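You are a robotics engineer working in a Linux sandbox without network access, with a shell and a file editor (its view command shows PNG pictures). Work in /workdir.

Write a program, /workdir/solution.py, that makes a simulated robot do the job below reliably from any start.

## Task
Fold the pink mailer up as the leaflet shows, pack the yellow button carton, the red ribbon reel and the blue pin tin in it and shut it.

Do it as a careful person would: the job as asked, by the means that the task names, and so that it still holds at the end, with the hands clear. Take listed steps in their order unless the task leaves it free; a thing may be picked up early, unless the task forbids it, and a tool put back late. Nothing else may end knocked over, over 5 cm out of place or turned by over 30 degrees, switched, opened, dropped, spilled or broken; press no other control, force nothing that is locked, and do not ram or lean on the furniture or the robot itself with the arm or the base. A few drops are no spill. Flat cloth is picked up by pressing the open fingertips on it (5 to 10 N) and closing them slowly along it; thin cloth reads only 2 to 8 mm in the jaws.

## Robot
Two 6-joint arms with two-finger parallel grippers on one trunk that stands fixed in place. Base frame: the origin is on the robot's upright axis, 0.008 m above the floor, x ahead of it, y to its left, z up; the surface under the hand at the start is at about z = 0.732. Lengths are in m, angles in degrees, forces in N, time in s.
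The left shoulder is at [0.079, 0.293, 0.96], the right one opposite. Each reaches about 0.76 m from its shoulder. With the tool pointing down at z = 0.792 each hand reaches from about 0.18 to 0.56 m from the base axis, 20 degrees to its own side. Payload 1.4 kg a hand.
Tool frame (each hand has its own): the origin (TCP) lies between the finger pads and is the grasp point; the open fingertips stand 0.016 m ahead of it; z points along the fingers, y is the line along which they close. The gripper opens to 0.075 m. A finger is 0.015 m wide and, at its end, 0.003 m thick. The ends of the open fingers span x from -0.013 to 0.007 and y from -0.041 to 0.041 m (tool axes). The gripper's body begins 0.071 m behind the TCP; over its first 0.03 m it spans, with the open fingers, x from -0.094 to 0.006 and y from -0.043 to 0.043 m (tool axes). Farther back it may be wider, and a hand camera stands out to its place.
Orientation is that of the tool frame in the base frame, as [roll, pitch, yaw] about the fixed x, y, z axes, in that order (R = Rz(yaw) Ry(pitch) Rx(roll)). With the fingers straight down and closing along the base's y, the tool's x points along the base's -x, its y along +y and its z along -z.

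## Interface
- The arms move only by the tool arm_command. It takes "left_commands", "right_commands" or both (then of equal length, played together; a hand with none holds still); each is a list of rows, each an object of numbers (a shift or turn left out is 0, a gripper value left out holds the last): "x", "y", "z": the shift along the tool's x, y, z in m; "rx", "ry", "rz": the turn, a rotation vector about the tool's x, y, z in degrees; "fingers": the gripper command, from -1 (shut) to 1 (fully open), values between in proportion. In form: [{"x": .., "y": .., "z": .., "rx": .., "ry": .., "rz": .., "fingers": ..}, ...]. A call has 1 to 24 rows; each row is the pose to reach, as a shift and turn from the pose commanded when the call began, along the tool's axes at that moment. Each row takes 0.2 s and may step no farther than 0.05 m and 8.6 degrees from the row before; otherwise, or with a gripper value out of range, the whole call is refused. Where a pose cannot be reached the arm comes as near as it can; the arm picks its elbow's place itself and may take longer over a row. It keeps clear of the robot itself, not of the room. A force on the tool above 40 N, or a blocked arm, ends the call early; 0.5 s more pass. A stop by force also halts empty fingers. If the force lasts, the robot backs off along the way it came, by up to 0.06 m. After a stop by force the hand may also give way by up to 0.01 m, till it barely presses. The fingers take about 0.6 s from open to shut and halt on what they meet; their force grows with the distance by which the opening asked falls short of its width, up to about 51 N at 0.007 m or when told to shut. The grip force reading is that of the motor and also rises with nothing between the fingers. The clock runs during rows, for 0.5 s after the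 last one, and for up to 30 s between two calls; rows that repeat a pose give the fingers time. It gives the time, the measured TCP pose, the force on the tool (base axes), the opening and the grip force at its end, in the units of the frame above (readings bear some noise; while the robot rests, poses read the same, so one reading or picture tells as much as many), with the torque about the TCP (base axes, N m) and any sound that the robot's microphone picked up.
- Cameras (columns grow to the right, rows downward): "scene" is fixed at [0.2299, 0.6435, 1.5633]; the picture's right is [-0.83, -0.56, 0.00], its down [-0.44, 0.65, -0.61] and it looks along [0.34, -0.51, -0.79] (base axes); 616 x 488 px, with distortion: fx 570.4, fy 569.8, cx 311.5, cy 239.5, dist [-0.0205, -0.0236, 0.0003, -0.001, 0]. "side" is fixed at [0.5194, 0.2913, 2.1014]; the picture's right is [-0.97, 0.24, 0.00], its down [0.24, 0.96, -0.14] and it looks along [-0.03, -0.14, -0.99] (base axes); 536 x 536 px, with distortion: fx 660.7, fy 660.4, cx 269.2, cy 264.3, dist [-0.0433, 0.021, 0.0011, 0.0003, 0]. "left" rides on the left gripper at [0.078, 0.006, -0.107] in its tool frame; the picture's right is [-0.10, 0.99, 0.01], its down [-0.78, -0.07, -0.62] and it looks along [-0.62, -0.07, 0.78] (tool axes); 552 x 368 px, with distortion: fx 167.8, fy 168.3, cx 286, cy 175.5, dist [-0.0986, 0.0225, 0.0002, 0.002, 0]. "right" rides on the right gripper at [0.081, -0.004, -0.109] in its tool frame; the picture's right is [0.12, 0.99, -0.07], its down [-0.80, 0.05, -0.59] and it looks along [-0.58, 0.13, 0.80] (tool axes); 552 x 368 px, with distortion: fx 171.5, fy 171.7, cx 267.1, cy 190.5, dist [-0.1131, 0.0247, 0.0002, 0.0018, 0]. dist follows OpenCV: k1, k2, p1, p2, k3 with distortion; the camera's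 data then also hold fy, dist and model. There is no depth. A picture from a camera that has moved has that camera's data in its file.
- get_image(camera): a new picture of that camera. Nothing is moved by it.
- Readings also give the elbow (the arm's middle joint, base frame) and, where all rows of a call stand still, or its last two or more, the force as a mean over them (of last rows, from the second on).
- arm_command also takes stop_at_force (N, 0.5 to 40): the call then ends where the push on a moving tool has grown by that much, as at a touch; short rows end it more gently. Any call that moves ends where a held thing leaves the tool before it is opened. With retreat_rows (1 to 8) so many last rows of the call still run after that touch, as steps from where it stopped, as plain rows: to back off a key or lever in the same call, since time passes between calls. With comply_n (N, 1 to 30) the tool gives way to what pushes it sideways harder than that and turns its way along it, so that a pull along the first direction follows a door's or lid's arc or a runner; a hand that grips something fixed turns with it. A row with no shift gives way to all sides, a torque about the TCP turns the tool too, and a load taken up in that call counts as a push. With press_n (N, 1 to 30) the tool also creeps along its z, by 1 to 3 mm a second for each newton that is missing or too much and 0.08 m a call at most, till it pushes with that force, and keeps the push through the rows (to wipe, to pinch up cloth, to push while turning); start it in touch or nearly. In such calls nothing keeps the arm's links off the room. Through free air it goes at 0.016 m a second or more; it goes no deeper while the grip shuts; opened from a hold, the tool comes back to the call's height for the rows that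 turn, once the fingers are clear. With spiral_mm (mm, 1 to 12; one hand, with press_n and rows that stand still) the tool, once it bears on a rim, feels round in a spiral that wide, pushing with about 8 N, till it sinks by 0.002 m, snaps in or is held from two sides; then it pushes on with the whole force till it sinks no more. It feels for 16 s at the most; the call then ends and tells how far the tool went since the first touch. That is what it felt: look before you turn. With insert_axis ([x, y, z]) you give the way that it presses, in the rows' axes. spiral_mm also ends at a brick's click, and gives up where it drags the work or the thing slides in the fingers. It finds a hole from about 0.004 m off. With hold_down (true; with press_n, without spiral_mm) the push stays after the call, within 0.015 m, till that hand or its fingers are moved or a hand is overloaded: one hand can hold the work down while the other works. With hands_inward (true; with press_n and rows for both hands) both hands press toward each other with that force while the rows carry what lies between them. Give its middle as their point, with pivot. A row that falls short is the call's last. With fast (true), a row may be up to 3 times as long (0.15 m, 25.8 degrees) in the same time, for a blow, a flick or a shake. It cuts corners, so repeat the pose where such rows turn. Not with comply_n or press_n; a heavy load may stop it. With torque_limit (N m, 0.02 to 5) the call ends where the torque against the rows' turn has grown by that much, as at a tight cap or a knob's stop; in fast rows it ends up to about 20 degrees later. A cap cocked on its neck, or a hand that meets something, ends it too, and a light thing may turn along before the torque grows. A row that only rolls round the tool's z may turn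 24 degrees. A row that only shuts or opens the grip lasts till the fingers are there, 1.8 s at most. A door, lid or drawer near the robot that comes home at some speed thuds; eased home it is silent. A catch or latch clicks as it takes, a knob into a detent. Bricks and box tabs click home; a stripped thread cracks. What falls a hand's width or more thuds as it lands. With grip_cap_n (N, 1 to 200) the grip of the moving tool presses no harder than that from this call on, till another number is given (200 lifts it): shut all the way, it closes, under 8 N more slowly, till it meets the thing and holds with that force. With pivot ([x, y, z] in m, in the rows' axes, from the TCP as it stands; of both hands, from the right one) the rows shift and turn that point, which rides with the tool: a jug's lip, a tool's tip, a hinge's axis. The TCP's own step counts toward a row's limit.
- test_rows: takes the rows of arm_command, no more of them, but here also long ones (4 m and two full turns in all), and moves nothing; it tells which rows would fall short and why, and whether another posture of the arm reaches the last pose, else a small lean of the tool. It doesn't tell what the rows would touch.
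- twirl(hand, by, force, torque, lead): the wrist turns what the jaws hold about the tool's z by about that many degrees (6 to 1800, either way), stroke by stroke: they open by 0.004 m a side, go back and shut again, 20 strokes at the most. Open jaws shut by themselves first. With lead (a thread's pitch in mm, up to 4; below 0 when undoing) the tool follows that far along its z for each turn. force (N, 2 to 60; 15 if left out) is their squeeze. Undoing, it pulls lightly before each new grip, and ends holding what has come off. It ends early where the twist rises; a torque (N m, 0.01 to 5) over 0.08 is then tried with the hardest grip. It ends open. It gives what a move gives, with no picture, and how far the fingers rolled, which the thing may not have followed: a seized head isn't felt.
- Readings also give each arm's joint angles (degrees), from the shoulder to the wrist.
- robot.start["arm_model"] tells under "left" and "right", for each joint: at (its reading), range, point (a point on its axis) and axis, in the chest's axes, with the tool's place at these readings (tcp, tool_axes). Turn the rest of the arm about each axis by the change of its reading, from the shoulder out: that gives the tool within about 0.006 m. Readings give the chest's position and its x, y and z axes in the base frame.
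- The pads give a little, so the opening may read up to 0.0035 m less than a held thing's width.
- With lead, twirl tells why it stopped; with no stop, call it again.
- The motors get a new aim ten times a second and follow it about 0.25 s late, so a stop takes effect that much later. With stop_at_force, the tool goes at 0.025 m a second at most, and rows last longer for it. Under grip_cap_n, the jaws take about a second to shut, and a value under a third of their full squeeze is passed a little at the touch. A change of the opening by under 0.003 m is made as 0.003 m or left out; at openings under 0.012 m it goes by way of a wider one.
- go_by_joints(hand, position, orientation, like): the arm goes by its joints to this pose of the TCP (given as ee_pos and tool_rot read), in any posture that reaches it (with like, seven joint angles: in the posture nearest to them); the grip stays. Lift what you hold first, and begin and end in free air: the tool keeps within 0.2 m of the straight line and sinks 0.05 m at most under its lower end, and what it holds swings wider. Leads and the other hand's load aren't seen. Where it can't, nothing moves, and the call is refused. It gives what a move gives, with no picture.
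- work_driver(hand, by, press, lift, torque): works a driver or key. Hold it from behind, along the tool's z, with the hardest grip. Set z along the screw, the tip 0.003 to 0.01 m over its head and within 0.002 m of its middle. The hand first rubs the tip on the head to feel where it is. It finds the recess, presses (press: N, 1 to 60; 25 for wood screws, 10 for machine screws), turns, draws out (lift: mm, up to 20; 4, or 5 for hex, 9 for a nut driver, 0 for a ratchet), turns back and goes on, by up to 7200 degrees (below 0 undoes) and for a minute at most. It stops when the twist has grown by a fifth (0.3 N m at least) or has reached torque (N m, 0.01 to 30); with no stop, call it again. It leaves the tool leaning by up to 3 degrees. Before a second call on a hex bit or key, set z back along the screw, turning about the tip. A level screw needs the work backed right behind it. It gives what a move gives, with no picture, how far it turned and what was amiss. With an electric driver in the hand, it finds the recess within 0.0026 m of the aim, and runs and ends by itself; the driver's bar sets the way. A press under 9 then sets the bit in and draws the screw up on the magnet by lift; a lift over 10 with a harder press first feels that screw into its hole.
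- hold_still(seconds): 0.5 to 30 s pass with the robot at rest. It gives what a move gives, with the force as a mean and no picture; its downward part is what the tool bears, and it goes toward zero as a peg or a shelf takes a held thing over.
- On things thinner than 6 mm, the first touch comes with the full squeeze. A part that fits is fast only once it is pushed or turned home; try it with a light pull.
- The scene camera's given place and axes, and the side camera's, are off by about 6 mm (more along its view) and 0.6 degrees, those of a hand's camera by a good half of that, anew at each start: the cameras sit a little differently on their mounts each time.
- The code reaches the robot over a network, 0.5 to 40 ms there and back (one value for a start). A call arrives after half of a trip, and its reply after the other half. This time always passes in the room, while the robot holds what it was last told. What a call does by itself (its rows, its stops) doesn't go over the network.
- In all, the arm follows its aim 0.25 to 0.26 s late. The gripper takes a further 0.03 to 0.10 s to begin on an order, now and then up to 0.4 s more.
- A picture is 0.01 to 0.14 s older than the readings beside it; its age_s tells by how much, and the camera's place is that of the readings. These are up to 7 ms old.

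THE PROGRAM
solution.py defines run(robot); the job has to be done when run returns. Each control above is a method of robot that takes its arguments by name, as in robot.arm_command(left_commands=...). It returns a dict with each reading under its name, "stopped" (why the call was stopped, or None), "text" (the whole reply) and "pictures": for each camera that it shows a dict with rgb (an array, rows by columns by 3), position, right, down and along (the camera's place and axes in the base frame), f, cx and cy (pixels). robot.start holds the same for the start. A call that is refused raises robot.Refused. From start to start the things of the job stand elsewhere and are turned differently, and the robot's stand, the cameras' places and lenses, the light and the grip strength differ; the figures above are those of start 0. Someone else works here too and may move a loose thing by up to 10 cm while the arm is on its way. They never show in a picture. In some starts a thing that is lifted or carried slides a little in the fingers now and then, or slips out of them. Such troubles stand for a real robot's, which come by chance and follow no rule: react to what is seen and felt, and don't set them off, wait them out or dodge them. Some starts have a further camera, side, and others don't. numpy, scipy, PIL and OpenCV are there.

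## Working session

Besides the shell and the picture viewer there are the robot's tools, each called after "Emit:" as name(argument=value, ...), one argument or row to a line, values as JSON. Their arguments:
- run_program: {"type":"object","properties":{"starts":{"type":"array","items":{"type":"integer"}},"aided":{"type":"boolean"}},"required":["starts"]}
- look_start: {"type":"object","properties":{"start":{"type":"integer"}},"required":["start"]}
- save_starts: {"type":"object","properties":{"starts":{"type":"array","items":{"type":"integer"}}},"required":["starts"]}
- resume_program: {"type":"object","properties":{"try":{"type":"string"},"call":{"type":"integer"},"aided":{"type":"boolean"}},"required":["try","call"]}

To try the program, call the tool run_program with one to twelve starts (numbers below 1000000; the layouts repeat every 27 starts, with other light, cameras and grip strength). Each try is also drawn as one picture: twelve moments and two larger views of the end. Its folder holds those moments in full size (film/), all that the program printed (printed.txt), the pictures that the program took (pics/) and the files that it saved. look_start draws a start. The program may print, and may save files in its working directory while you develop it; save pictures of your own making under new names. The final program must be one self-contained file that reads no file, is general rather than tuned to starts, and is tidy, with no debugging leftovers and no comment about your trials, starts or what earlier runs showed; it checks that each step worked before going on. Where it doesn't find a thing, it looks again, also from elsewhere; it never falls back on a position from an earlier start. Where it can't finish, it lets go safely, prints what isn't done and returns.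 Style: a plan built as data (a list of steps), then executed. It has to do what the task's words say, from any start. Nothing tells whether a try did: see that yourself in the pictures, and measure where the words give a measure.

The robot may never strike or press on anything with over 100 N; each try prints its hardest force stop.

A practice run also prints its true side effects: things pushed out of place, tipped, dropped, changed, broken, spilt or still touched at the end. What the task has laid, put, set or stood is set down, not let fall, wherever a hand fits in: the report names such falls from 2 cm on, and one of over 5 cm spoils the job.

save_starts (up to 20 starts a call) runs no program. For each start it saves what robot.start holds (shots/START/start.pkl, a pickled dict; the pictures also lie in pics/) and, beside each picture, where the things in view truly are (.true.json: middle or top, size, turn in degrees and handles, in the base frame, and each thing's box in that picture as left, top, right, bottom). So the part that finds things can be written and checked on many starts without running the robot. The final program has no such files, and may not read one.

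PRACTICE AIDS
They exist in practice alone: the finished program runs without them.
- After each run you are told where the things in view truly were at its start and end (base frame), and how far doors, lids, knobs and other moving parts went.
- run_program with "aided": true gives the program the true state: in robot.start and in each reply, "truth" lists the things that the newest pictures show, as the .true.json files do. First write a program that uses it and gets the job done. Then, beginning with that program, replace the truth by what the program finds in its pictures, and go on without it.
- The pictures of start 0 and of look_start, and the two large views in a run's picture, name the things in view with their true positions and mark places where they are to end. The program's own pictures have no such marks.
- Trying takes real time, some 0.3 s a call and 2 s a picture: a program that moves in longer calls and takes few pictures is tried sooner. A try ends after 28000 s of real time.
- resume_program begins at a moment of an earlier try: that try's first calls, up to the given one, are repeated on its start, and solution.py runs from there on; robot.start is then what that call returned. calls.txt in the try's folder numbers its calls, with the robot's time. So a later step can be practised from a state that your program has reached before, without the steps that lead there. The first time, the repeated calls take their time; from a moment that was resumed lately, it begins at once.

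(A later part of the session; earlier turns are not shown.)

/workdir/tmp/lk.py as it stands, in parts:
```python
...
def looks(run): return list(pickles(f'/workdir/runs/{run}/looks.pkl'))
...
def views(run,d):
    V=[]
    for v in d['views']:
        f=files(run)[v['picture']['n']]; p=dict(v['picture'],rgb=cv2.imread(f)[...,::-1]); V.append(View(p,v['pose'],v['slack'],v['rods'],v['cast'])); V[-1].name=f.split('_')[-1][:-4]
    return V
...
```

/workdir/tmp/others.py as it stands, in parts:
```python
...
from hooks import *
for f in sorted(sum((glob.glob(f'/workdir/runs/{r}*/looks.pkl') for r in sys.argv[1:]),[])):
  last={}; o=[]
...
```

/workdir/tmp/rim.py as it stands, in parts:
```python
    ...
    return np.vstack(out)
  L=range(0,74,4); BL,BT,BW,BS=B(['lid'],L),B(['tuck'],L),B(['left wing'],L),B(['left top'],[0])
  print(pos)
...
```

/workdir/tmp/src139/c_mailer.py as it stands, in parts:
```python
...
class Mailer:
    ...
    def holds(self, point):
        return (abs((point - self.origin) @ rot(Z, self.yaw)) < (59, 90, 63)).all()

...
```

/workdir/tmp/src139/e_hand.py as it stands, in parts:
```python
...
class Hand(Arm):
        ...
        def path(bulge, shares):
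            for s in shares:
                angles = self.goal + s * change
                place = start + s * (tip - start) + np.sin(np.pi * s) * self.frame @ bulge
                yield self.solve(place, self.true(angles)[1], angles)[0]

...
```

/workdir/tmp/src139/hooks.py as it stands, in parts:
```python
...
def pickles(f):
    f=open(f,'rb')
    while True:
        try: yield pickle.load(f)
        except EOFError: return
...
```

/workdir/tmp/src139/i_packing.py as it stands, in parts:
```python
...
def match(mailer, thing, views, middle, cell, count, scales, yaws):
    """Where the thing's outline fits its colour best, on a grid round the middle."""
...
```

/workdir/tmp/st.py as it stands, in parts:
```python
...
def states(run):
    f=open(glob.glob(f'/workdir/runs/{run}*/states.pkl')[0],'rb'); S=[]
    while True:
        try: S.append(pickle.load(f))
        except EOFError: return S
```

View /workdir/tmp/a.png

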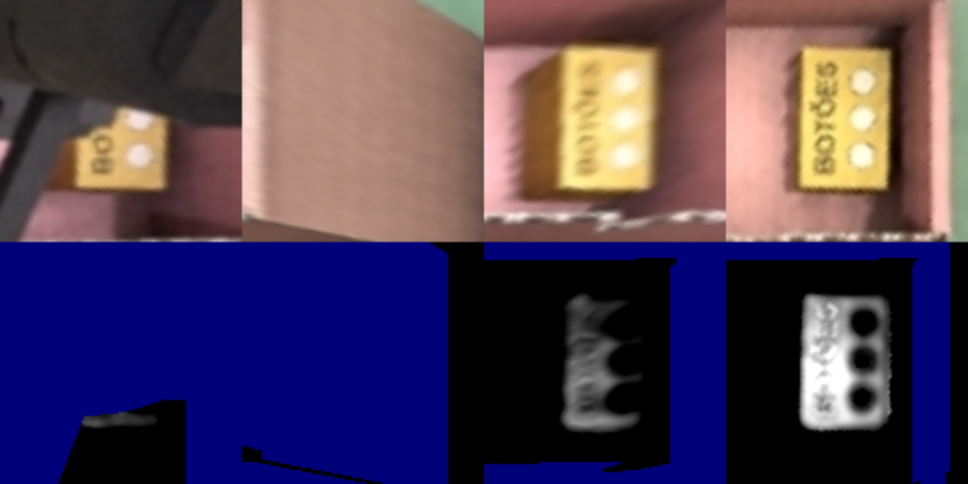

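```bash
cd /workdir; ls; cat src/i_packing.py; cat tmp/c107.py; cat tmp/c107b.py; cat tmp/inbox.py
```

```text
build.py
callno.sh
dev
last.sh
lg.sh
logs.sh
mv.sh
pics
runs
shots
show.sh
solution.py
src
start0
stub.sh
table.pkl
tmp
from h_walls import *


# ---------------------------------------------------------------- the things to pack

THICKNESS, BOARD = 16, 9
HOVER = 85      # the height at which a held thing clears the walls
ASIDE = 225     # the v at which the hand clears the lid
LOOK_IN = Way((-15, -45, 110), leaning(-90, 8, 10))


@dataclass(eq=False)
class Thing:
    """tint: how much a colour is its own. berth: u, v, and the hand's pitch and lean there."""
    name: str
    size: tuple
    tint: callable
    berth: tuple

    @property
    def round(self):
        return self.size[0] == self.size[1]


THINGS = [
    Thing('yellow button carton', (75, 49), lambda red, blue: ramp(-blue - 2 * abs(red - .03), .08, .35),
          (2, 45, 34, -10)),
    Thing('red ribbon reel', (46, 46), lambda red, blue: ramp(red + np.minimum(blue, 0), .35, .6),
          (24, -51, 39, 10)),
    Thing('blue pin tin', (46, 46), lambda red, blue: ramp(np.minimum(2.5 * blue, blue - red), .08, .35),
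          (-14, -11, 26, 0))]


@dataclass
class Sighting:
    """How well a thing's outline fits, and where in the room its top is."""
    thing: Thing
    score: float
    top: np.ndarray
    yaw: float

    def balls(self):
        ring = np.array([rot(Z, angle) @ X for angle in range(0, 360, 15)])
        if not self.thing.round:
            ring /= 1.2 * abs(ring).max(1)[:, None]
        ring = ring * (*np.divide(self.thing.size, 2) - 4, 0) @ rot(Z, self.yaw).T
        return np.c_[self.top - 7 * Z + np.r_[ring, ring[::3] / 2], np.full(32, 8)]


def match(mailer, thing, views, middle, cell, count, scales, yaws):
    """Where the thing's outline fits its colour best, on a grid round the middle."""
    def grid(count):
        return cell * np.moveaxis(np.mgrid[-count:count + 1, -count:count + 1, :1][..., 0], 0, -1)

    points, total, weight = (middle + grid(count)).reshape(-1, 3), 0, .03
    for view in views:
        colour, plain = view.colours(points)
        plain &= mailer.first_hit(view.eye, points, 1) < 0
        sharp = plain * (view.picture['f'] / norm(points - view.eye, axis=1)) ** 2
        total, weight = total + sharp * thing.tint(colour[:, 0], colour[:, 1]), weight + sharp
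    chart = cv2.morphologyEx((total / weight).reshape(2 * count + 1, -1), cv2.MORPH_CLOSE,
                             cv2.getStructuringElement(cv2.MORPH_ELLIPSE, (12 // cell | 1,) * 2))
    found = []
    for size, yaw in product(np.outer(scales, thing.size), [0] if thing.round else yaws):
        near = (grid(54 // cell) @ rot(Z, yaw))[..., :2]
        beyond = norm(near, axis=-1) - size[0] / 2 if thing.round else (abs(near) - size / 2).max(-1)
        inside = ramp(beyond, cell / 2, -cell / 2)
        rim, around = inside * (beyond > -10), (1 - inside) * (beyond < 7)
        scores = cv2.filter2D(chart, -1, rim / rim.sum() - around / around.sum(), borderType=cv2.BORDER_CONSTANT)
        found.append(Sighting(thing, scores.max(), points[scores.argmax()], yaw))
    return max(found, key=lambda sighting: sighting.score)


def spot(job, thing, views):
    """Finds a thing on the table, on the board or in the mailer; None if it is not to be seen."""
    found = []
    for height in job.mailer.origin[2] + THICKNESS + np.array([0, BOARD - HALF_CARD]):
        rough = match(job.mailer, thing, views, (470, -70, height), 4, 89, [1], range(0, 180, 15))
        found.append(match(job.mailer, thing, views, rough.top, 1, 60, (.9, .97, 1.04, 1.11),
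                           rough.yaw + np.arange(-12, 13, 3)))
    low, high = found
    on_board = job.table.at(job.table.to_things, high.top) < 0 or high.score > low.score + .03
    best = high if on_board and not job.mailer.holds(low.top) else low
    return best if best.score > .33 else None


def take_stock(job):
    views = job.look()
    return {thing: seen for thing in THINGS if (seen := spot(job, thing, views))}


def seek(hand, thing):
    """Looks for the things, from elsewhere too till this one is seen."""
    for lookout in None, PARK.but((60, 90, 0), gap=75), LOOK_IN, PARK.but((-20, 160, 20)):
        if lookout:
            hand.swing(lookout)
        if thing in (stock := take_stock(hand.job)):
            return stock
    raise Trouble(f'the {thing.name} is not in sight')


def gripping(bottom, heading, pitch, lean, gap):
    """Jaws on both sides of a thing, with the fingers' lowest corner just above what it lies on."""
    axes = rot(Z, heading) @ leaning(0, pitch, lean)
    corner = max(-7 * axes[2, 0], 13 * axes[2, 0]) + 15 * abs(axes[2, 1])
    return Way(bottom + 3 * axes[:, 2] * (1, 1, 0) + (2 + corner) * Z, axes, gap)


def plan_grasp(hand, stock, thing):
    """The best grip that the arm can come down to without touching anything else; None if there is none."""
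    job, seen = hand.job, stock[thing]
    bottom = (seen.top - THICKNESS * Z - job.frame.origin) @ hand.frame
    tall = np.vstack([TRUNK + (0, 0, 0, 18), job.mailer.balls() + (0, 0, 0, 3 if job.mailer.holds(seen.top) else 12)])
    balls = np.vstack([tall] + [other.balls() for other in stock.values() if other is not seen])
    along = (hand.sign * (seen.yaw - job.frame.yaw)) % 180
    headings, leans = (range(-120, 61, 15), [0]) if thing.round else ((along, along - 180), (0, -8, 8))
    options = []
    for heading, pitch, lean in product(headings, range(-10, 55, 8), leans):
        centred = gripping(bottom, heading, pitch, lean, 72)
        angles, miss = hand.posture(centred)
        above = [hand.solve(*hand.in_room(centred.but(height * Z)), angles) for height in (30, 60, HOVER)]
        if max(miss, above[-1][1]) > 1 or min(clearance(hand.rods(q, 72), tall) for q, _ in above) < 0:
            continue
        for offset, gap in (0, 72), (-6, 72), (6, 72), (0, 60):
            grasp = centred.but(offset * centred.axes[:, 1] * (1, 1, 0), gap=gap)
            room = clearance(hand.rods(hand.solve(*hand.in_room(grasp), angles)[0], gap), balls)
            cost = (abs(pitch - thing.berth[2] + 2) + 2 * abs(lean) + 3 * abs(offset) + 4 * max(0, 8 - room)
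                    + abs(angles[5]) / 10 + 40 * miss - 3 * gap)
            if room > -3:
                options.append((cost, grasp))
    return min(options, key=lambda option: option[0], default=(0, None))[1]


def aside(way):
    """A pose behind the lid moved outward, the farther the more the hand is turned, till it can pass."""
    u, v, _ = way.place
    return way.but((u > 59) * max(0, ASIDE + 90 * abs(way.axes[0, 1]) - v) * Y)


def approach(hand, way):
    if norm(hand.here().place - way.place) > 60:
        hand.swing(aside(way))
    hand.swing(way)


def nudge(hand, stock, thing, berth):
    """Drags and turns a thing that cannot be gripped where it lies, with the fingertips on its top."""
    seen = stock[thing]
    top = (seen.top - hand.job.frame.origin) @ hand.frame

    def frees(by, shift):
        moved = replace(seen, top=seen.top + .7 * hand.frame @ shift, yaw=seen.yaw + .8 * hand.sign * by)
        return plan_grasp(hand, {**stock, thing: moved}, thing)

    if hand.job.mailer.holds(seen.top):
        start = Way(top + 3 * Z, leaning(0, 31 + top[0] / 3, -top[1] / 5), 16)
        by, shift, push = 0, (berth - top) * (1, 1, 0), 1.5
    else:
        moves = product([0] if thing.round else (0, 25, -25, 55, -55), 14 * np.array([0 * X, X, -X, Y, -Y]))
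        by, shift = next((move for move in moves if frees(*move)), (0, 25 * unit(((0, ASIDE, 0) - top) * (1, 1, 0))))
        start, push = reaching(hand, top).but(gap=30).turned(-by / 2 * Z, top), 6
    approach(hand, start.but(70 * Z))
    hand.go(start.but(15 * Z))
    hand.creep(start)
    hand.follow([start.turned(s * by * Z, top).but(s * shift - 2 * Z, force=push * (unit(s * shift) / 3 - Z))
                 for s in (0, .35, .7, 1)], limit=15, within=4)
    hand.go(hand.here().but(2 * Z), hand.here().but(70 * Z))


def pack(hand, thing, leeway):
    """Takes a thing from wherever it lies and sets it down in the mailer, so near to its berth."""
    job, (u, v, pitch, lean) = hand.job, thing.berth
    berth = np.array([u, v, 0])

    def settled():
        middle, rim = ((points - job.frame.origin) @ hand.frame
                       for points in (stock[thing].top, stock[thing].balls()[:, :3]))
        under_lid = (rim[:, 0] < -44) | (rim[:, 0] < 15) & (abs(rim[:, 1]) > 72)
        return norm((middle - berth)[:2]) < leeway and job.mailer.holds(stock[thing].top) and not under_lid.any()

    def carry(*ways):
        hand.go(*ways, speed=90, spin=45)
        if hand.width < width - 12:
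            job.fallen.add(thing)
            raise Trouble(f'the {thing.name} has slipped out of the fingers')

    stock, fallen = seek(hand, thing), thing in job.fallen
    job.fallen.discard(thing)
    for _ in range(4):
        grasp = plan_grasp(hand, stock, thing) if fallen or not settled() else None
        if settled() and not grasp:
            hand.park()
            return None
        if not grasp:
            nudge(hand, stock, thing, berth)
            return f'the {thing.name} had to be moved first'
        if norm(hand.here().place - grasp.place - HOVER * Z) < 20:
            break
        approach(hand, grasp.but(HOVER * Z))
        stock = seek(hand, thing)
    hand.go(grasp.but(HOVER * Z), grasp.but(24 * Z), speed=90, spin=50)
    hand.creep(grasp)
    if hand.lag > 9:
        raise Trouble(f'the fingers do not get down beside the {thing.name}')
    held = grasp.but(gap=0)
    hand.go(held, held, keep=True, grip=9)
    width = hand.width
    if not 33 < width < 62:
        raise Trouble(f'the {thing.name} is not between the fingers')
    down = gripping(np.clip(berth, width / 2 - 75, 75 - width / 2), 0, pitch, lean, 0)
    lifted = held.but(HOVER * Z)
    route = [lifted, aside(lifted), Way((-20, aside(lifted).place[1], 100), down.axes),
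             down.but((-10, -v / 3, HOVER))]
    behind = [hand.in_room(held)]
    try:
        for way in route:
            carry(way)
            behind.insert(0, hand.in_room(way))
        job.look()
        carry(route[-1], down.but((0, -v / 3, 42)), down.but(38 * Z))
        hand.creep(down.but(19 * Z))
        hand.go(down, keep=True, speed=30)
    except Trouble:
        if thing not in job.fallen:
            carry(*(hand.from_room(*pose) for pose in behind))
        raise
    free = down.but(gap=width + 9)
    hand.go(free, free, keep=True)
    hand.go(free.but(30 * Z), free.but((-10, 0, 95), gap=20), speed=80, grip=45)
    hand.swing(LOOK_IN)
    stock = seek(hand, thing)
    hand.park()
    return None if settled() else f'the {thing.name} is not where it belongs'
import sys; sys.path[:0]=['/workdir/tmp']
from lk import *
run='139_start107'
job=[x for x in pickles(f'runs/{run}/states.pkl')][-1]['job']
for d in looks(run):
    if 868<d['n']<=947:
        job.mailer=d['after']; V=views(run,d); th=THINGS[0]; o=[]
        for height in job.mailer.origin[2] + THICKNESS + np.array([0, BOARD - HALF_CARD]):
            rough = match(job.mailer, th, V, (470, -70, height), 4, 89, [1], range(0, 180, 15))
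            f=match(job.mailer, th, V, rough.top, 1, 60, (.9, .97, 1.04, 1.11), rough.yaw + np.arange(-12, 13, 3))
            o.append(f'{rough.score:.2f} {f.score:.2f} {f0(f.top)} {f.yaw}')
        print(d['n'],[v.name for v in V],o)
print(job.casts)
import sys; sys.path[:0]=['/workdir/tmp']
from lk import *
run='139_start107'
d=[d for d in looks(run) if d['n']==947][0]; V=views(run,d); m=d['after']; th=THINGS[0]
g=np.moveaxis(np.mgrid[60:-61:-1,60:-61:-1,:1][...,0],0,-1); P=(np.array([394,-38,756])+g).reshape(-1,3); rows=[]
for v in V:
    c,pl=v.colours(P); pl&=m.first_hit(v.eye,P,1)<0; px=v.project(P).astype(np.float32).reshape(121,121,2)
    im=cv2.remap(v.picture['rgb'][...,::-1].copy(),px[...,0],px[...,1],cv2.INTER_LINEAR); t=th.tint(c[:,0],c[:,1]).reshape(121,121)
    T=np.dstack([t*255]*3).astype(np.uint8); T[~pl.reshape(121,121)]=(120,0,0); rows.append(np.vstack([im,T]))
    k=pl&(abs(g[...,0])<30).ravel()&(abs(g[...,1])<20).ravel(); o=pl&((abs(g[...,0])>42)|(abs(g[...,1])>30)).ravel()
    if k.any(): print(v.name,np.round(np.median(c[k],0),2).tolist(),np.round(np.median(c[o],0),2).tolist(),np.round(v.cast,2).tolist())
cv2.imwrite('tmp/a.png',cv2.resize(np.hstack(rows),None,fx=2,fy=2))
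import sys; sys.path[:0]=['/workdir/src']
from hooks import *
for f in sorted(glob.glob(f'/workdir/runs/{sys.argv[1]}*/states.pkl')):
  for d in pickles(f):
    T=d['spy']['T']; m=T['pink mailer']; out=[]
    for th in THINGS:
        t=T[th.name]; p=(np.array(t['centre'])-m['centre'])@rot(Z,m['yaw']+90)*1000
        if abs(p[1])<95: out.append(f"{th.name.split()[-1]} {f0(p)} y{(t['yaw']-m['yaw'])%180:.0f} t{t.get('tilt',0)} s{f0(np.array(t['size'])*1000)}")
    if len(out)==3 or len(sys.argv)>2 and out: print(f.split('/')[-2],d['i'],*out); 
    if len(out)==3 and len(sys.argv)<3: break
```

```bash
cd /workdir; grep -n "def colours" -B3 -A22 src/d_vision.py; grep -n "def holds" -A8 src/c_mailer.py; cat tmp/lk.py; cat tmp/cart.py; cat tmp/spots.py; python3 tmp/c107b.py; python3 tmp/c107.py
```

```text
51-        return cv2.remap(self.colour, np.float32(pixels), None, cv2.INTER_LINEAR,
52-                         borderMode=cv2.BORDER_REPLICATE)
53-
54:    def colours(self, points):
55-        """The colour toward each point, and whether the point is in plain sight."""
56-        pixels = self.project(points)
57-        return self.sample(pixels[None])[0], self.shows(pixels) & ~self.hidden(points)
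58-
59-    def hidden(self, points):
60-        """Which points lie behind an arm, or close beside it."""
61-        start, end, radius = self.rods[:, :3], self.rods[:, 3:6], self.rods[:, 6] + 6
62-        rays = (points - self.eye)[:, None]
63-        along = unit(rays)
64-        offset, span = start - self.eye, end - start
65-        flat = span - dot(span, along)[..., None] * along
66-        nearest = offset + np.clip(-dot(offset, flat) / (dot(flat, flat) + 1e-9), 0, 1)[..., None] * span
67-        depth = np.clip(dot(nearest, along), 0, norm(rays, axis=-1))
68-        return (norm(nearest - depth[..., None] * along, axis=-1) < radius).any(1)
69-
70-
71-class Edges:
72-    """The points on the mailer's edges that a view should show."""
73-
74-    def __init__(self, view, mailer, among=slice(None)):
75-        panel, flat, cut = BLANK.panel[among], BLANK.point[among], BLANK.cut[among]
76-        turns, shifts = (part[panel] for part in mailer.frames())
106:    def holds(self, point):
107-        return (abs((point - self.origin) @ rot(Z, self.yaw)) < (59, 90, 63)).all()
108-
109-    def balls(self):
110-        points = np.vstack([BLANK.inside, (BLANK.point - 2 * BLANK.normal)[BLANK.cut][::3]])
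111-        panels = np.r_[BLANK.panel_at(BLANK.inside), BLANK.panel[BLANK.cut][::3]]
112-        return np.c_[self.place(panels, points), np.full(len(points), 2)]
113-
114-    def first_hit(self, eye, points, limit=np.inf):
"""offline looks: L=looks(run); views(run,d); draw"""
import sys,pickle,glob,time; sys.path[:0]=['/workdir/src','/workdir/tmp']
from hooks import *
def looks(run): return list(pickles(f'/workdir/runs/{run}/looks.pkl'))
_F={}
def files(run):
    if run not in _F: _F[run]=sorted((f for f in glob.glob(f'/workdir/runs/{run}/pics/*.png') if not f.split('/')[-1].startswith('000_')),key=lambda f:int(f.split('/')[-1].split('_')[0]))
    if 'resumed' in open(f'/workdir/runs/{run}/log.txt').readline(): return _F[run][1:]
    return _F[run]
def views(run,d):
    V=[]
    for v in d['views']:
        f=files(run)[v['picture']['n']]; p=dict(v['picture'],rgb=cv2.imread(f)[...,::-1]); V.append(View(p,v['pose'],v['slack'],v['rods'],v['cast'])); V[-1].name=f.split('_')[-1][:-4]
    return V
def draw(view,m,size=460,zoom=2):
    im=cv2.resize(view.picture['rgb'][...,::-1],None,fx=zoom,fy=zoom,interpolation=cv2.INTER_CUBIC); e=Edges(view,m); o,c=e.search(2)
    for q,s,k in zip(e.pixel,e.outline,c): cv2.circle(im,(int(q[0]*zoom+1),int(q[1]*zoom+1)),1,((255,0,0) if s else (0,160,0)) if k>.3 else (0,255,255),-1)
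    x,y=np.clip(view.project(m.origin+30*Z)*zoom-size/2,0,np.array(im.shape[1::-1])-size).astype(int)
    return im[y:y+size,x:x+size]
if __name__=='__main__':
    run=sys.argv[1]; L=looks(run); ims=[]
    for n in sys.argv[2:]:
        d=min(L,key=lambda d:abs(d['n']-int(n))); ims.append(np.hstack([draw(v,d['true'] or d['after'],400,1.5) for v in views(run,d)]))
    cv2.imwrite('/workdir/tmp/a.png',np.vstack(ims))
import sys; sys.path[:0]=['/workdir/src']
from hooks import *
for f in sorted(sum((glob.glob(f'/workdir/runs/{r}*/states.pkl') for r in sys.argv[1:]),[])):
  o=[]
  for d in pickles(f):
    if d['i'] not in (20,21,22,27): continue
    T=d['spy']['T']; m=T['pink mailer']; P=[]
    for th in THINGS:
        t=T[th.name]; P.append((np.array(t['centre'])-m['centre'])@rot(Z,m['yaw']+90)*1000)
    t=T[THINGS[0].name]; y=np.radians((t['yaw']-m['yaw'])%180-90); e=-P[0][1]+500*(t['size'][1]*np.cos(y)+t['size'][0]*abs(np.sin(y)))
    o.append(f"{f0(P[0][:2])}/{e:.0f}")
    if d['i']==27: o.append(f"y{np.degrees(y):.0f} w{t['size'][1]*1000:.0f} Rw{d['spy']['ang']['right wing']:.0f} Lw{d['spy']['ang']['left wing']:.0f} reel {f0(P[1])}/{P[1][1]+500*T[THINGS[1].name]['size'][0]:.0f} d{1000*T[THINGS[1].name]['size'][0]:.0f} tin {f0(P[2])} d{1000*T[THINGS[2].name]['size'][0]:.0f}")
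  print(f.split('/')[-2],*o)
import sys,pickle,glob,re; sys.path[:0]=['/workdir/src']
from z_plan import *
feet=pickle.load(open('tmp/feet.pkl','rb'))
up={'front':85}; ears={**up,'back':75,**{f'{s} {w} ear':86 for s in HANDS for w in('front','back')}}
r1={**ears,'back':88,**dict(zip(side_folds('right'),ROLLED))}; r2={**r1,**dict(zip(side_folds('left'),ROLLED))}
def one(f):
    blank,t=pickle.load(open(f,'rb')); m=blank; out=[]
    for name,folds,needs,steps in (('F',{},FOR_FRONT_WALL,(2,3)),('B',up,FOR_BACK_WALL,(5,)),('E',{**up,'back':30},FOR_EARS,(7,8,9,10)),('R',ears,FOR_SIDE_WALL['right'],(13,)),('L',r1,FOR_SIDE_WALL['left'],(16,)),('P',r2,FOR_PACKING,()),('D',r2,FOR_LID,(25,26,28))):
        m=t.best_spot(m.folded(folds),needs); o=[]
        B=m.balls(); c=t.at(t.to_things,B[B[:,2]<820]).min()
        if c<12: o.append(f'box{c:+.0f}')
        for i in steps:
            B=feet[i]; P=B[:,:3]@rot(Z,m.yaw).T+m.origin; low=B[:,2]-B[:,3]
            a=(t.at(t.to_things,P)-B[:,3])[(low<30)|(low<85)&(B[:,1]>0)].min(initial=99); b=(t.at(t.to_eaves,P)-B[:,3])[(B[:,1]>0)&(B[:,0]>100)].min(initial=99)
            if a<5: o.append(f'{i}g{a:+.0f}')
            if b<5: o.append(f'{i}e{b:+.0f}')
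        if o or name in 'EPD': out.append(f'{name}({m.origin[0]:.0f},{m.origin[1]:.0f},{m.yaw:.0f})'+' '.join(o))
    return ' '.join(out)
if __name__=='__main__':
    from multiprocessing import Pool
    F=sorted(glob.glob('tmp/tab/*.pkl'),key=lambda f:int(re.search(r'start(\d+)',f)[1])%27)
    if len(sys.argv)>1: F=[f for f in F if str(int(re.search(r'start(\d+)',f)[1])%27) in sys.argv[1:]]
    for f,r in zip(F,Pool(2).map(one,F)): print(int(re.search(r'start(\d+)',f)[1])%27,r)
scene [0.18000000715255737, -0.4300000071525574, 1.8899999856948853] [0.33000001311302185, 0.07999999821186066, 1.5700000524520874] [0.02, -0.01, 0.0]
left [0.1599999964237213, -0.4099999964237213, 1.940000057220459] [0.4000000059604645, 0.029999999329447746, 1.75] [-0.05, -0.05, 0.0]
side [0.11999999731779099, -0.46000000834465027, 1.9199999570846558] [0.28999999165534973, 0.029999999329447746, 1.850000023841858] [0.0, -0.1, 0.0]
877 ['scene', 'right', 'left', 'side'] ['0.56 0.64 431,-250,756 153', '0.60 0.62 426,-249,764 156']
883 ['scene', 'right', 'left', 'side'] ['0.54 0.62 431,-250,756 153', '0.59 0.61 426,-249,764 156']
891 ['scene', 'right', 'left', 'side'] ['0.55 0.64 432,-252,756 156', '0.60 0.63 424,-250,764 156']
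911 ['scene', 'right', 'left', 'side'] ['0.14 0.14 552,-312,756 138', '0.17 0.17 543,-301,764 135']
929 ['scene', 'right', 'left', 'side'] ['0.12 0.20 393,-36,756 177', '0.11 0.13 394,-238,764 84']
935 ['scene', 'right', 'left', 'side'] ['0.21 0.30 394,-38,756 -3', '0.19 0.27 392,-36,764 -3']
941 ['scene', 'right', 'left', 'side'] ['0.10 0.18 393,-37,756 177', '0.11 0.13 392,-240,764 84']
947 ['scene', 'right', 'left', 'side'] ['0.22 0.32 394,-38,756 -3', '0.19 0.27 392,-36,764 -3']
{'scene': array([ 0., -0.,  0.]), 'right': array([-0.1, -0.1,  0. ]), 'left': array([-0., -0.,  0.]), 'side': array([ 0. , -0.1,  0. ])}
```

View /workdir/tmp/a.png

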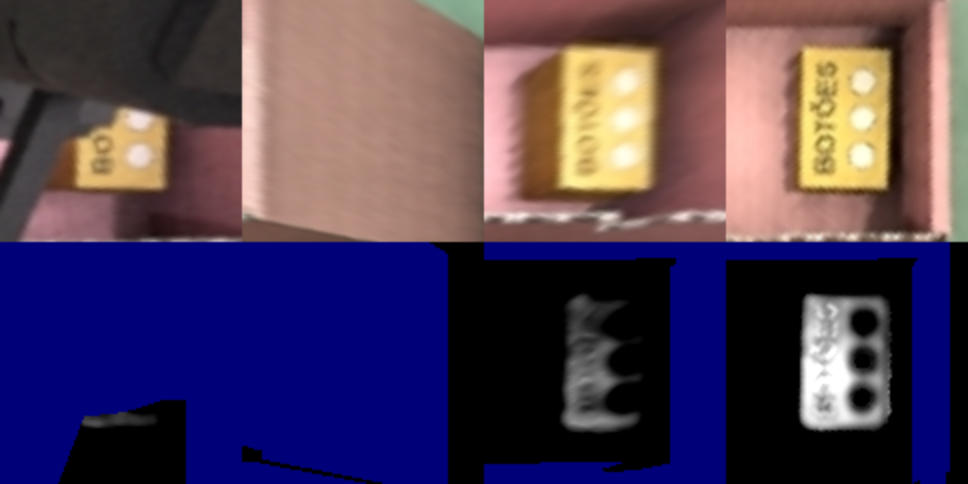

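```bash
cd /workdir; nproc; cat > tmp/tintstat.py <<'EOF'
import sys; sys.path[:0]=['/workdir/tmp']
from lk import *
def one(run):
    out=[]
    S=[x for x in pickles(f'runs/{run}/states.pkl')]
    L=looks(run)
    d0=L[-1]; 
    return run, list(d0.keys()), [ (s['i'],s.get('n')) for s in S][-12:], list(S[-1].keys())
print(one('139_start97'))
EOF
python3 tmp/tintstat.py; sed -n 1,50p src/d_vision.py; cat src/hooks.py
```

```text
2
('139_start97', ['n', 'views', 'before', 'after', 'true', 'scans', 'loose', 'T', 'off'], [(18, None), (19, None), (20, None), (21, None), (22, None), (23, None), (24, None), (25, None), (26, None), (27, None), (28, None), (29, None)], ['job', 'i', 'clock', 'spy', 'holding'])
from c_mailer import *


# ---------------------------------------------------------------- seeing the mailer

def ramp(value, low, high):
    return np.clip((value - low) / (high - low), 0, 1)


def pinkness(colour, least_blue=(-.22, -.12)):
    red, blue = colour[..., 0], colour[..., 1]
    return ramp(red, .07, .15) * ramp(red, .85, .7) * ramp(blue, *least_blue)


def greyness(colour):
    return ramp(abs(colour[..., :2]).max(-1), .16, .1)


class View:
    """One picture, with the camera's pose and the rods of the arms that may be in its way.

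    Colours are kept as log red/green, log blue/green and a little of the log brightness.
    slack is how far the pose may be off (degrees, millimetres).
    """

    def __init__(self, picture, pose, slack, rods, cast=0):
        self.picture, self.pose, self.slack, self.rods, self.cast = picture, pose, slack, rods, cast
        self.axes, self.eye = pose
        red, green, blue = cv2.split(np.log(
            cv2.GaussianBlur(np.float32(picture['rgb']), (0, 0), .6) + 8))
        self.colour = np.float32(np.dstack([red - green, blue - green, .35 * red]) - cast)

    def project(self, points):
        lens = self.picture
        k1, k2, p1, p2, k3 = lens.get('dist', [0] * 5)
        x, y, depth = np.moveaxis((points - self.eye) @ self.axes, -1, 0)
        x, y = x / np.maximum(depth, 1), y / np.maximum(depth, 1)
        r = np.minimum(x * x + y * y, 9)
        gain = 1 + r * (k1 + r * (k2 + r * k3))
        column = lens['f'] * (x * gain + 2 * p1 * x * y + p2 * (r + 2 * x * x))
        row = lens.get('fy', lens['f']) * (y * gain + p1 * (r + 2 * y * y) + 2 * p2 * x * y)
        sound = (depth > 10) & (r < 9) & (1 + r * (3 * k1 + 5 * k2 * r) > .2)
        return np.where(sound[..., None], np.stack([column, row], -1) + (lens['cx'], lens['cy']), -999)

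    def shows(self, pixels):
        return ((pixels > 4) & (pixels < np.array(self.colour.shape[1::-1]) - 5)).all(-1)

    def sample(self, pixels):
        if not pixels.size:
            return np.zeros(pixels.shape[:-1] + (3,))
"""development only: logging against the truth, saving, resuming"""
import pickle,glob,time,traceback,sys,copy
import z_plan as Zp
from z_plan import *
import f_job, e_hand
np.set_printoptions(precision=1,suppress=True,linewidth=220)
NAME={'front wall':'front','back wall':'back','tuck flap':'tuck'}
for w in HANDS: NAME.update({f'{w} outer wall':f'{w} outer',f'{w} wall top':f'{w} top',f'{w} inner wall':f'{w} inner',f'{w} lid wing':f'{w} wing'})
def short(k): p=k.split(); return k if len(p)==1 else p[0][0].upper()+(p[1][0]+p[2] if len(p)==3 else p[1])
f0=lambda v,n=0:','.join(f'{x:.{n}f}' for x in v)
class Spy:
    def __init__(s,robot):
        s.r=robot; s.start=robot.start; s.Refused=getattr(robot,'Refused',KeyError); s.n=s.k=0; s.T={}; s.ang={}; s.told={}; s.off=None; s.note(robot.start)
    def note(s,o):
        if 'clock' in o: s.last=o
        for t in o.get('truth',[]):
            n=t['name'].replace('pink mailer ',''); s.T[n]=t
            if 'now' in t: s.ang[NAME.get(n,n)]=t['now']
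    def __getattr__(s,k):
        if k.startswith('__'): raise AttributeError(k)
        def f(**kw):
            o=getattr(s.r,k)(**kw); s.n+=1
            if k=='test_rows':
                if 'short' in o['text']: log('SHORT',o['text'][:130])
                return o
            s.note(o)
            for p in o.get('pictures',{}).values(): p['n']=s.k; s.k+=1
            extra={k:v for k,v in o.items() if k not in s.start and 'allow a turn' not in k and 'mean force' not in k and k not in('stops so far','truth','taken')}
            if extra: log('EXTRA',extra)
            return o
        return f
SPY=None; JOB=None; OVERRIDE=False; SAVE=True
def log(*a): print(f"#{SPY.n} {SPY.last['clock']:.0f}s",*a,file=open('log.txt','a'))
def true_mailer():
    t=SPY.T['pink mailer']; m=Mailer(np.array(t['centre'])*1000,t['yaw']+90).folded(SPY.ang)
    if SPY.off: m=replace(m,origin=to_own(m.origin),yaw=m.yaw+SPY.off[1].yaw-SPY.off[0].yaw)
    return m
def to_own(p): a,b=SPY.off; return b.origin+rot(Z,b.yaw-a.yaw)@(p-a.origin)
def changes():
    new={k:v for k,v in SPY.ang.items() if abs(v-SPY.told.get(k,0))>(1 if 'top' in k else 2.5)}; SPY.told.update(new); return ' '.join(f'{short(k)}={v:.0f}' for k,v in sorted(new.items()))
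_look,_play,_fit,_attempt=Job.look,Job.play,f_job.fit,Zp.attempt
Q=[0]
def fit_(*a): r=_fit(*a); Q[0]=r[1]; return r
f_job.fit=fit_
def slim(v): return dict(picture={k:x for k,x in v.picture.items() if k!='rgb'},pose=v.pose,slack=v.slack,rods=v.rods,cast=v.cast)
def look(job,*scans,**kw):
    before=job.mailer; views=_look(job,*scans,**kw); m=job.mailer; t=None
    if SPY.T:
        if not SPY.off: SPY.off=(true_mailer(),before)
        t=true_mailer(); bad={k:t.folds[k] for k in m.folds if abs(m.folds[k]-t.folds[k])>6}; d=np.r_[(m.origin-t.origin)[:2],m.yaw-t.yaw]
        if bad or abs(d).max()>1.9 or Q[0]<.65: log(f'  look q{Q[0]:.2f}',f0(d,1),*[f'{short(k)} {m.folds[k]:.0f}/{v:.0f}' for k,v in bad.items()])
        if OVERRIDE and bad: job.mailer=job.frame=m.folded(bad)
    if SAVE: pickle.dump(dict(n=SPY.n,views=[slim(v) for v in views],before=before,after=m,true=t,scans=scans,loose=set(job.loose),T=SPY.T,off=SPY.off),open('looks.pkl','ab'))
    return views
def play(job,tracks,grip=None):
    try: _play(job,tracks,grip)
    finally:
        out=[]
        for h in tracks:
            tip,_,pv,sp=h.true(h.angles); give=np.hstack([cross(sp,tip-pv),50*sp])/1000/STIFFNESS[:,None]; eff=np.linalg.lstsq(give,h.load+h.goal-h.angles,rcond=.02)[0][:3]@h.frame
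            out.append(f"{h.side[0]} {f0((tip-job.frame.origin)@h.frame)} e{f0((tip-h.true(h.goal)[0])@h.frame)} f{f0(eff)} g{h.width:.0f}")
        fr=[f for f in traceback.extract_stack() if '/src/' in f.filename and f.filename.split('/')[-1][0] in 'ghij' and 'hooks' not in f.filename]
        c=''
        if SPY.off: t=true_mailer(); c='c'+f0(np.r_[(t.origin-job.frame.origin)@rot(Z,job.frame.yaw),t.yaw-job.frame.yaw])
        print(f"#{SPY.n}",f'{fr[-1].name}:{fr[-1].lineno}' if fr else '-',*out,c,changes(),file=open('moves.txt','a'))
def attempt(job,step):
    a0=dict(SPY.ang); r='?'
    try: r=_attempt(job,step); return r
    except Exception as e: r=repr(e)[:150]+str([f'{f.name}:{f.lineno}' for f in traceback.extract_tb(e.__traceback__) if 'hooks' not in f.filename][1:4]); raise
    finally:
        m=job.mailer
        log(f'[{PLAN.index(step) if step in PLAN else ""}]',step.action.__name__,step.side or '',*[d for d in step.details if isinstance(d,str)],'FAIL '+r if r else 'ok',f0(np.r_[m.origin[:2],m.yaw]) if m else '',*[f'{short(k)}={v:.0f}' for k,v in SPY.ang.items() if abs(v-a0.get(k,0))>2.5])
Job.look,Job.play,Zp.attempt=look,play,attempt
import g_survey
_gfit,_cal=g_survey.fit,Arm.calibrate
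def gfit(*a):
    r=_gfit(*a); v=a[1][-1]; print(f'fit q{r[1]:.2f}',f0(turn(v.axes@v.pose[0].T),1),f0(v.eye-v.pose[1]),file=open('cal.txt','a')); return r
def cal(s,sights): r=_cal(s,sights); print(f'  cal {r:.2f}',file=open('cal.txt','a')); return r
g_survey.fit,Arm.calibrate=gfit,cal
_table=Table.__init__
def table(s,blank,views): pickle.dump((blank,[slim(v) for v in views]),open('table.pkl','wb')); _table(s,blank,views)
Table.__init__=table
def save(job,i):
    r,job.robot=job.robot,None; pickle.dump(dict(job=job,i=i,clock=SPY.last['clock'],spy={k:getattr(SPY,k) for k in('n','T','ang','told','off')},holding={s:[k for k,v in vars(Zp).items() if v is h.holding][0] if h.holding else None for s,h in job.hands.items()}),open('states.pkl','ab')); job.robot=r
def pickles(f):
    f=open(f,'rb')
    while True:
        try: yield pickle.load(f)
        except EOFError: return
def begin(robot,run=None):
    global SPY,JOB
    SPY=Spy(robot)
    if robot.start['clock']<1: JOB=Job(SPY); return JOB,0
    q=np.array(robot.start['left_joint angles'])[JOINTS]
    d=min((d for f in glob.glob(f'/workdir/runs/{run}*/states.pkl') for d in pickles(f)),key=lambda d:abs(d['clock']-robot.start['clock'])+10*abs(d['job'].hands['left'].readings-q).sum())
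    JOB=d['job']; JOB.robot=SPY; vars(JOB).setdefault('fallen',set()); SPY.__dict__.update(d['spy']); SPY.note(robot.start); log('resumed',d['i'],d['clock'],f0(JOB.hands['left'].readings-q,1))
    for s,k in d['holding'].items(): JOB.hands[s].holding=k and vars(Zp)[k]
    return JOB,d['i']
def main(robot,run=None,until=99,override=False,tries=None,plan=None):
    global OVERRIDE; OVERRIDE=override
    job,i=begin(robot,run); t=time.time()
    try:
        for i,step in list(enumerate(PLAN))[i:until] if plan is None else enumerate(plan,i):
            if tries: step.tries=min(step.tries,tries if step.tries<6 else 8)
            if Zp.carry_out(job,step,PLAN[:i]): log('GAVE UP'); break
            save(job,i+1)
    except Exception: log('CRASH',traceback.format_exc()[-700:])
    log('end real %.0f cpu %.0f'%(time.time()-t,time.process_time())); return job
```

```bash
cd /workdir; cat > tmp/tintstat.py <<'EOF'
"""scores near the true place, for things inside the mailer, for several red shifts"""
import sys; sys.path[:0]=['/workdir/tmp']
from lk import *
def one(run):
    out=[]
    L=looks(run); res={}
    for d in L:
        if not d['T'] or d['true'] is None: continue
        a,b=d['off']; m=d['after']
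        if m.folds['lid']>20 or m.folds['left wing']>30 or m.folds['right wing']>30 or m.folds['left top']<60: continue
        V=None
        for th in THINGS:
            t=d['T'][th.name]; p=b.origin+rot(Z,b.yaw-a.yaw)@(np.array(t['centre'])*1000-a.origin)
            if not m.holds(p) or p[2]-m.origin[2]>20: continue
            if len(res.get(th.name,[]))>=3: continue
            V=V or views(run,d); p[2]=m.origin[2]+THICKNESS; row=[]
            for s in 0,.06,.11:
                t2=replace(th,tint=lambda r,bl,s=s,th=th: th.tint(r-s,bl))
                f=match(m,t2,V,p,1,60,(.9,.97,1.04,1.11),t['yaw']+np.arange(-6,7,3))
                row+= [f.score,norm(f.top-p)]
            res.setdefault(th.name,[]).append(row)
    return run+' '+' | '.join(k.split()[-1]+' '+' '.join(f'{np.min(np.array(v)[:,i]):.2f}/{np.max(np.array(v)[:,i+1]):.0f}' for i in (0,2,4)) for k,v in res.items())
if __name__=='__main__':
    from multiprocessing import Pool
    R=[f.split('/')[-2] for r in sys.argv[1:] for f in sorted(glob.glob(f'/workdir/runs/{r}*/looks.pkl'))]
    for r in Pool(2).imap(one,R): print(r,flush=True)
EOF
time python3 tmp/tintstat.py 139 135
```

```text
139_start102 carton 0.57/3 0.73/2 0.69/2 | reel 0.71/1 0.73/1 0.71/1 | tin 0.66/1 0.68/1 0.69/1
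139_start106 carton 0.51/1 0.62/2 0.66/2 | reel 0.42/8 0.39/7 0.35/6 | tin 0.46/6 0.48/7 0.49/7
139_start107 carton 0.18/2 0.44/2 0.63/2
139_start113 carton 0.57/2 0.66/2 0.66/2 | reel 0.55/3 0.54/3 0.50/3 | tin 0.44/6 0.45/5 0.45/6
139_start114 carton 0.37/3 0.51/3 0.63/3 | reel 0.58/4 0.64/4 0.64/3 | tin 0.45/3 0.48/3 0.50/3
139_start116 carton 0.70/2 0.72/2 0.69/2 | reel 0.62/3 0.64/5 0.60/5 | tin 0.77/2 0.77/2 0.76/2
139_start117 carton 0.62/1 0.73/2 0.74/1 | reel 0.59/1 0.61/2 0.57/1 | tin 0.52/3 0.52/3 0.52/3
139_start122 carton 0.23/5 0.50/3 0.62/3 | reel 0.34/2 0.42/2 0.47/2 | tin 0.34/8 0.37/7 0.40/6
139_start97 carton 0.52/2 0.67/2 0.72/2 | reel 0.43/4 0.39/4 0.33/3 | tin 0.72/2 0.76/2 0.78/2
139_start98 carton 0.62/2 0.62/1 0.62/1 | reel 0.59/3 0.66/3 0.67/3 | tin 0.75/1 0.76/2 0.76/2
135_start111 carton 0.72/1 0.70/1 0.66/1 | reel 0.63/2 0.65/3 0.64/3 | tin 0.81/1 0.82/1 0.81/1
135_start62 
135_start74 carton 0.42/1 0.65/1 0.71/2 | reel 0.66/2 0.66/2 0.62/1 | tin 0.69/2 0.72/2 0.73/2
135_start75 carton 0.47/3 0.65/3 0.70/2 | reel 0.46/2 0.49/2 0.48/2 | tin 0.62/2 0.65/2 0.66/2
135_start76 carton 0.67/1 0.69/1 0.64/3 | reel 0.65/2 0.69/2 0.70/2 | tin 0.67/2 0.71/2 0.74/2
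135_start77 carton 0.42/2 0.57/2 0.60/1 | reel 0.32/42 0.27/42 0.35/4 | tin 0.65/1 0.70/1 0.70/1
135_start78 carton 0.47/2 0.69/1 0.72/2 | reel 0.51/4 0.51/4 0.50/4 | tin 0.65/2 0.69/2 0.69/2
135_start87 
real	0m55.885s
user	1m31.264s
sys	0m14.772s
```

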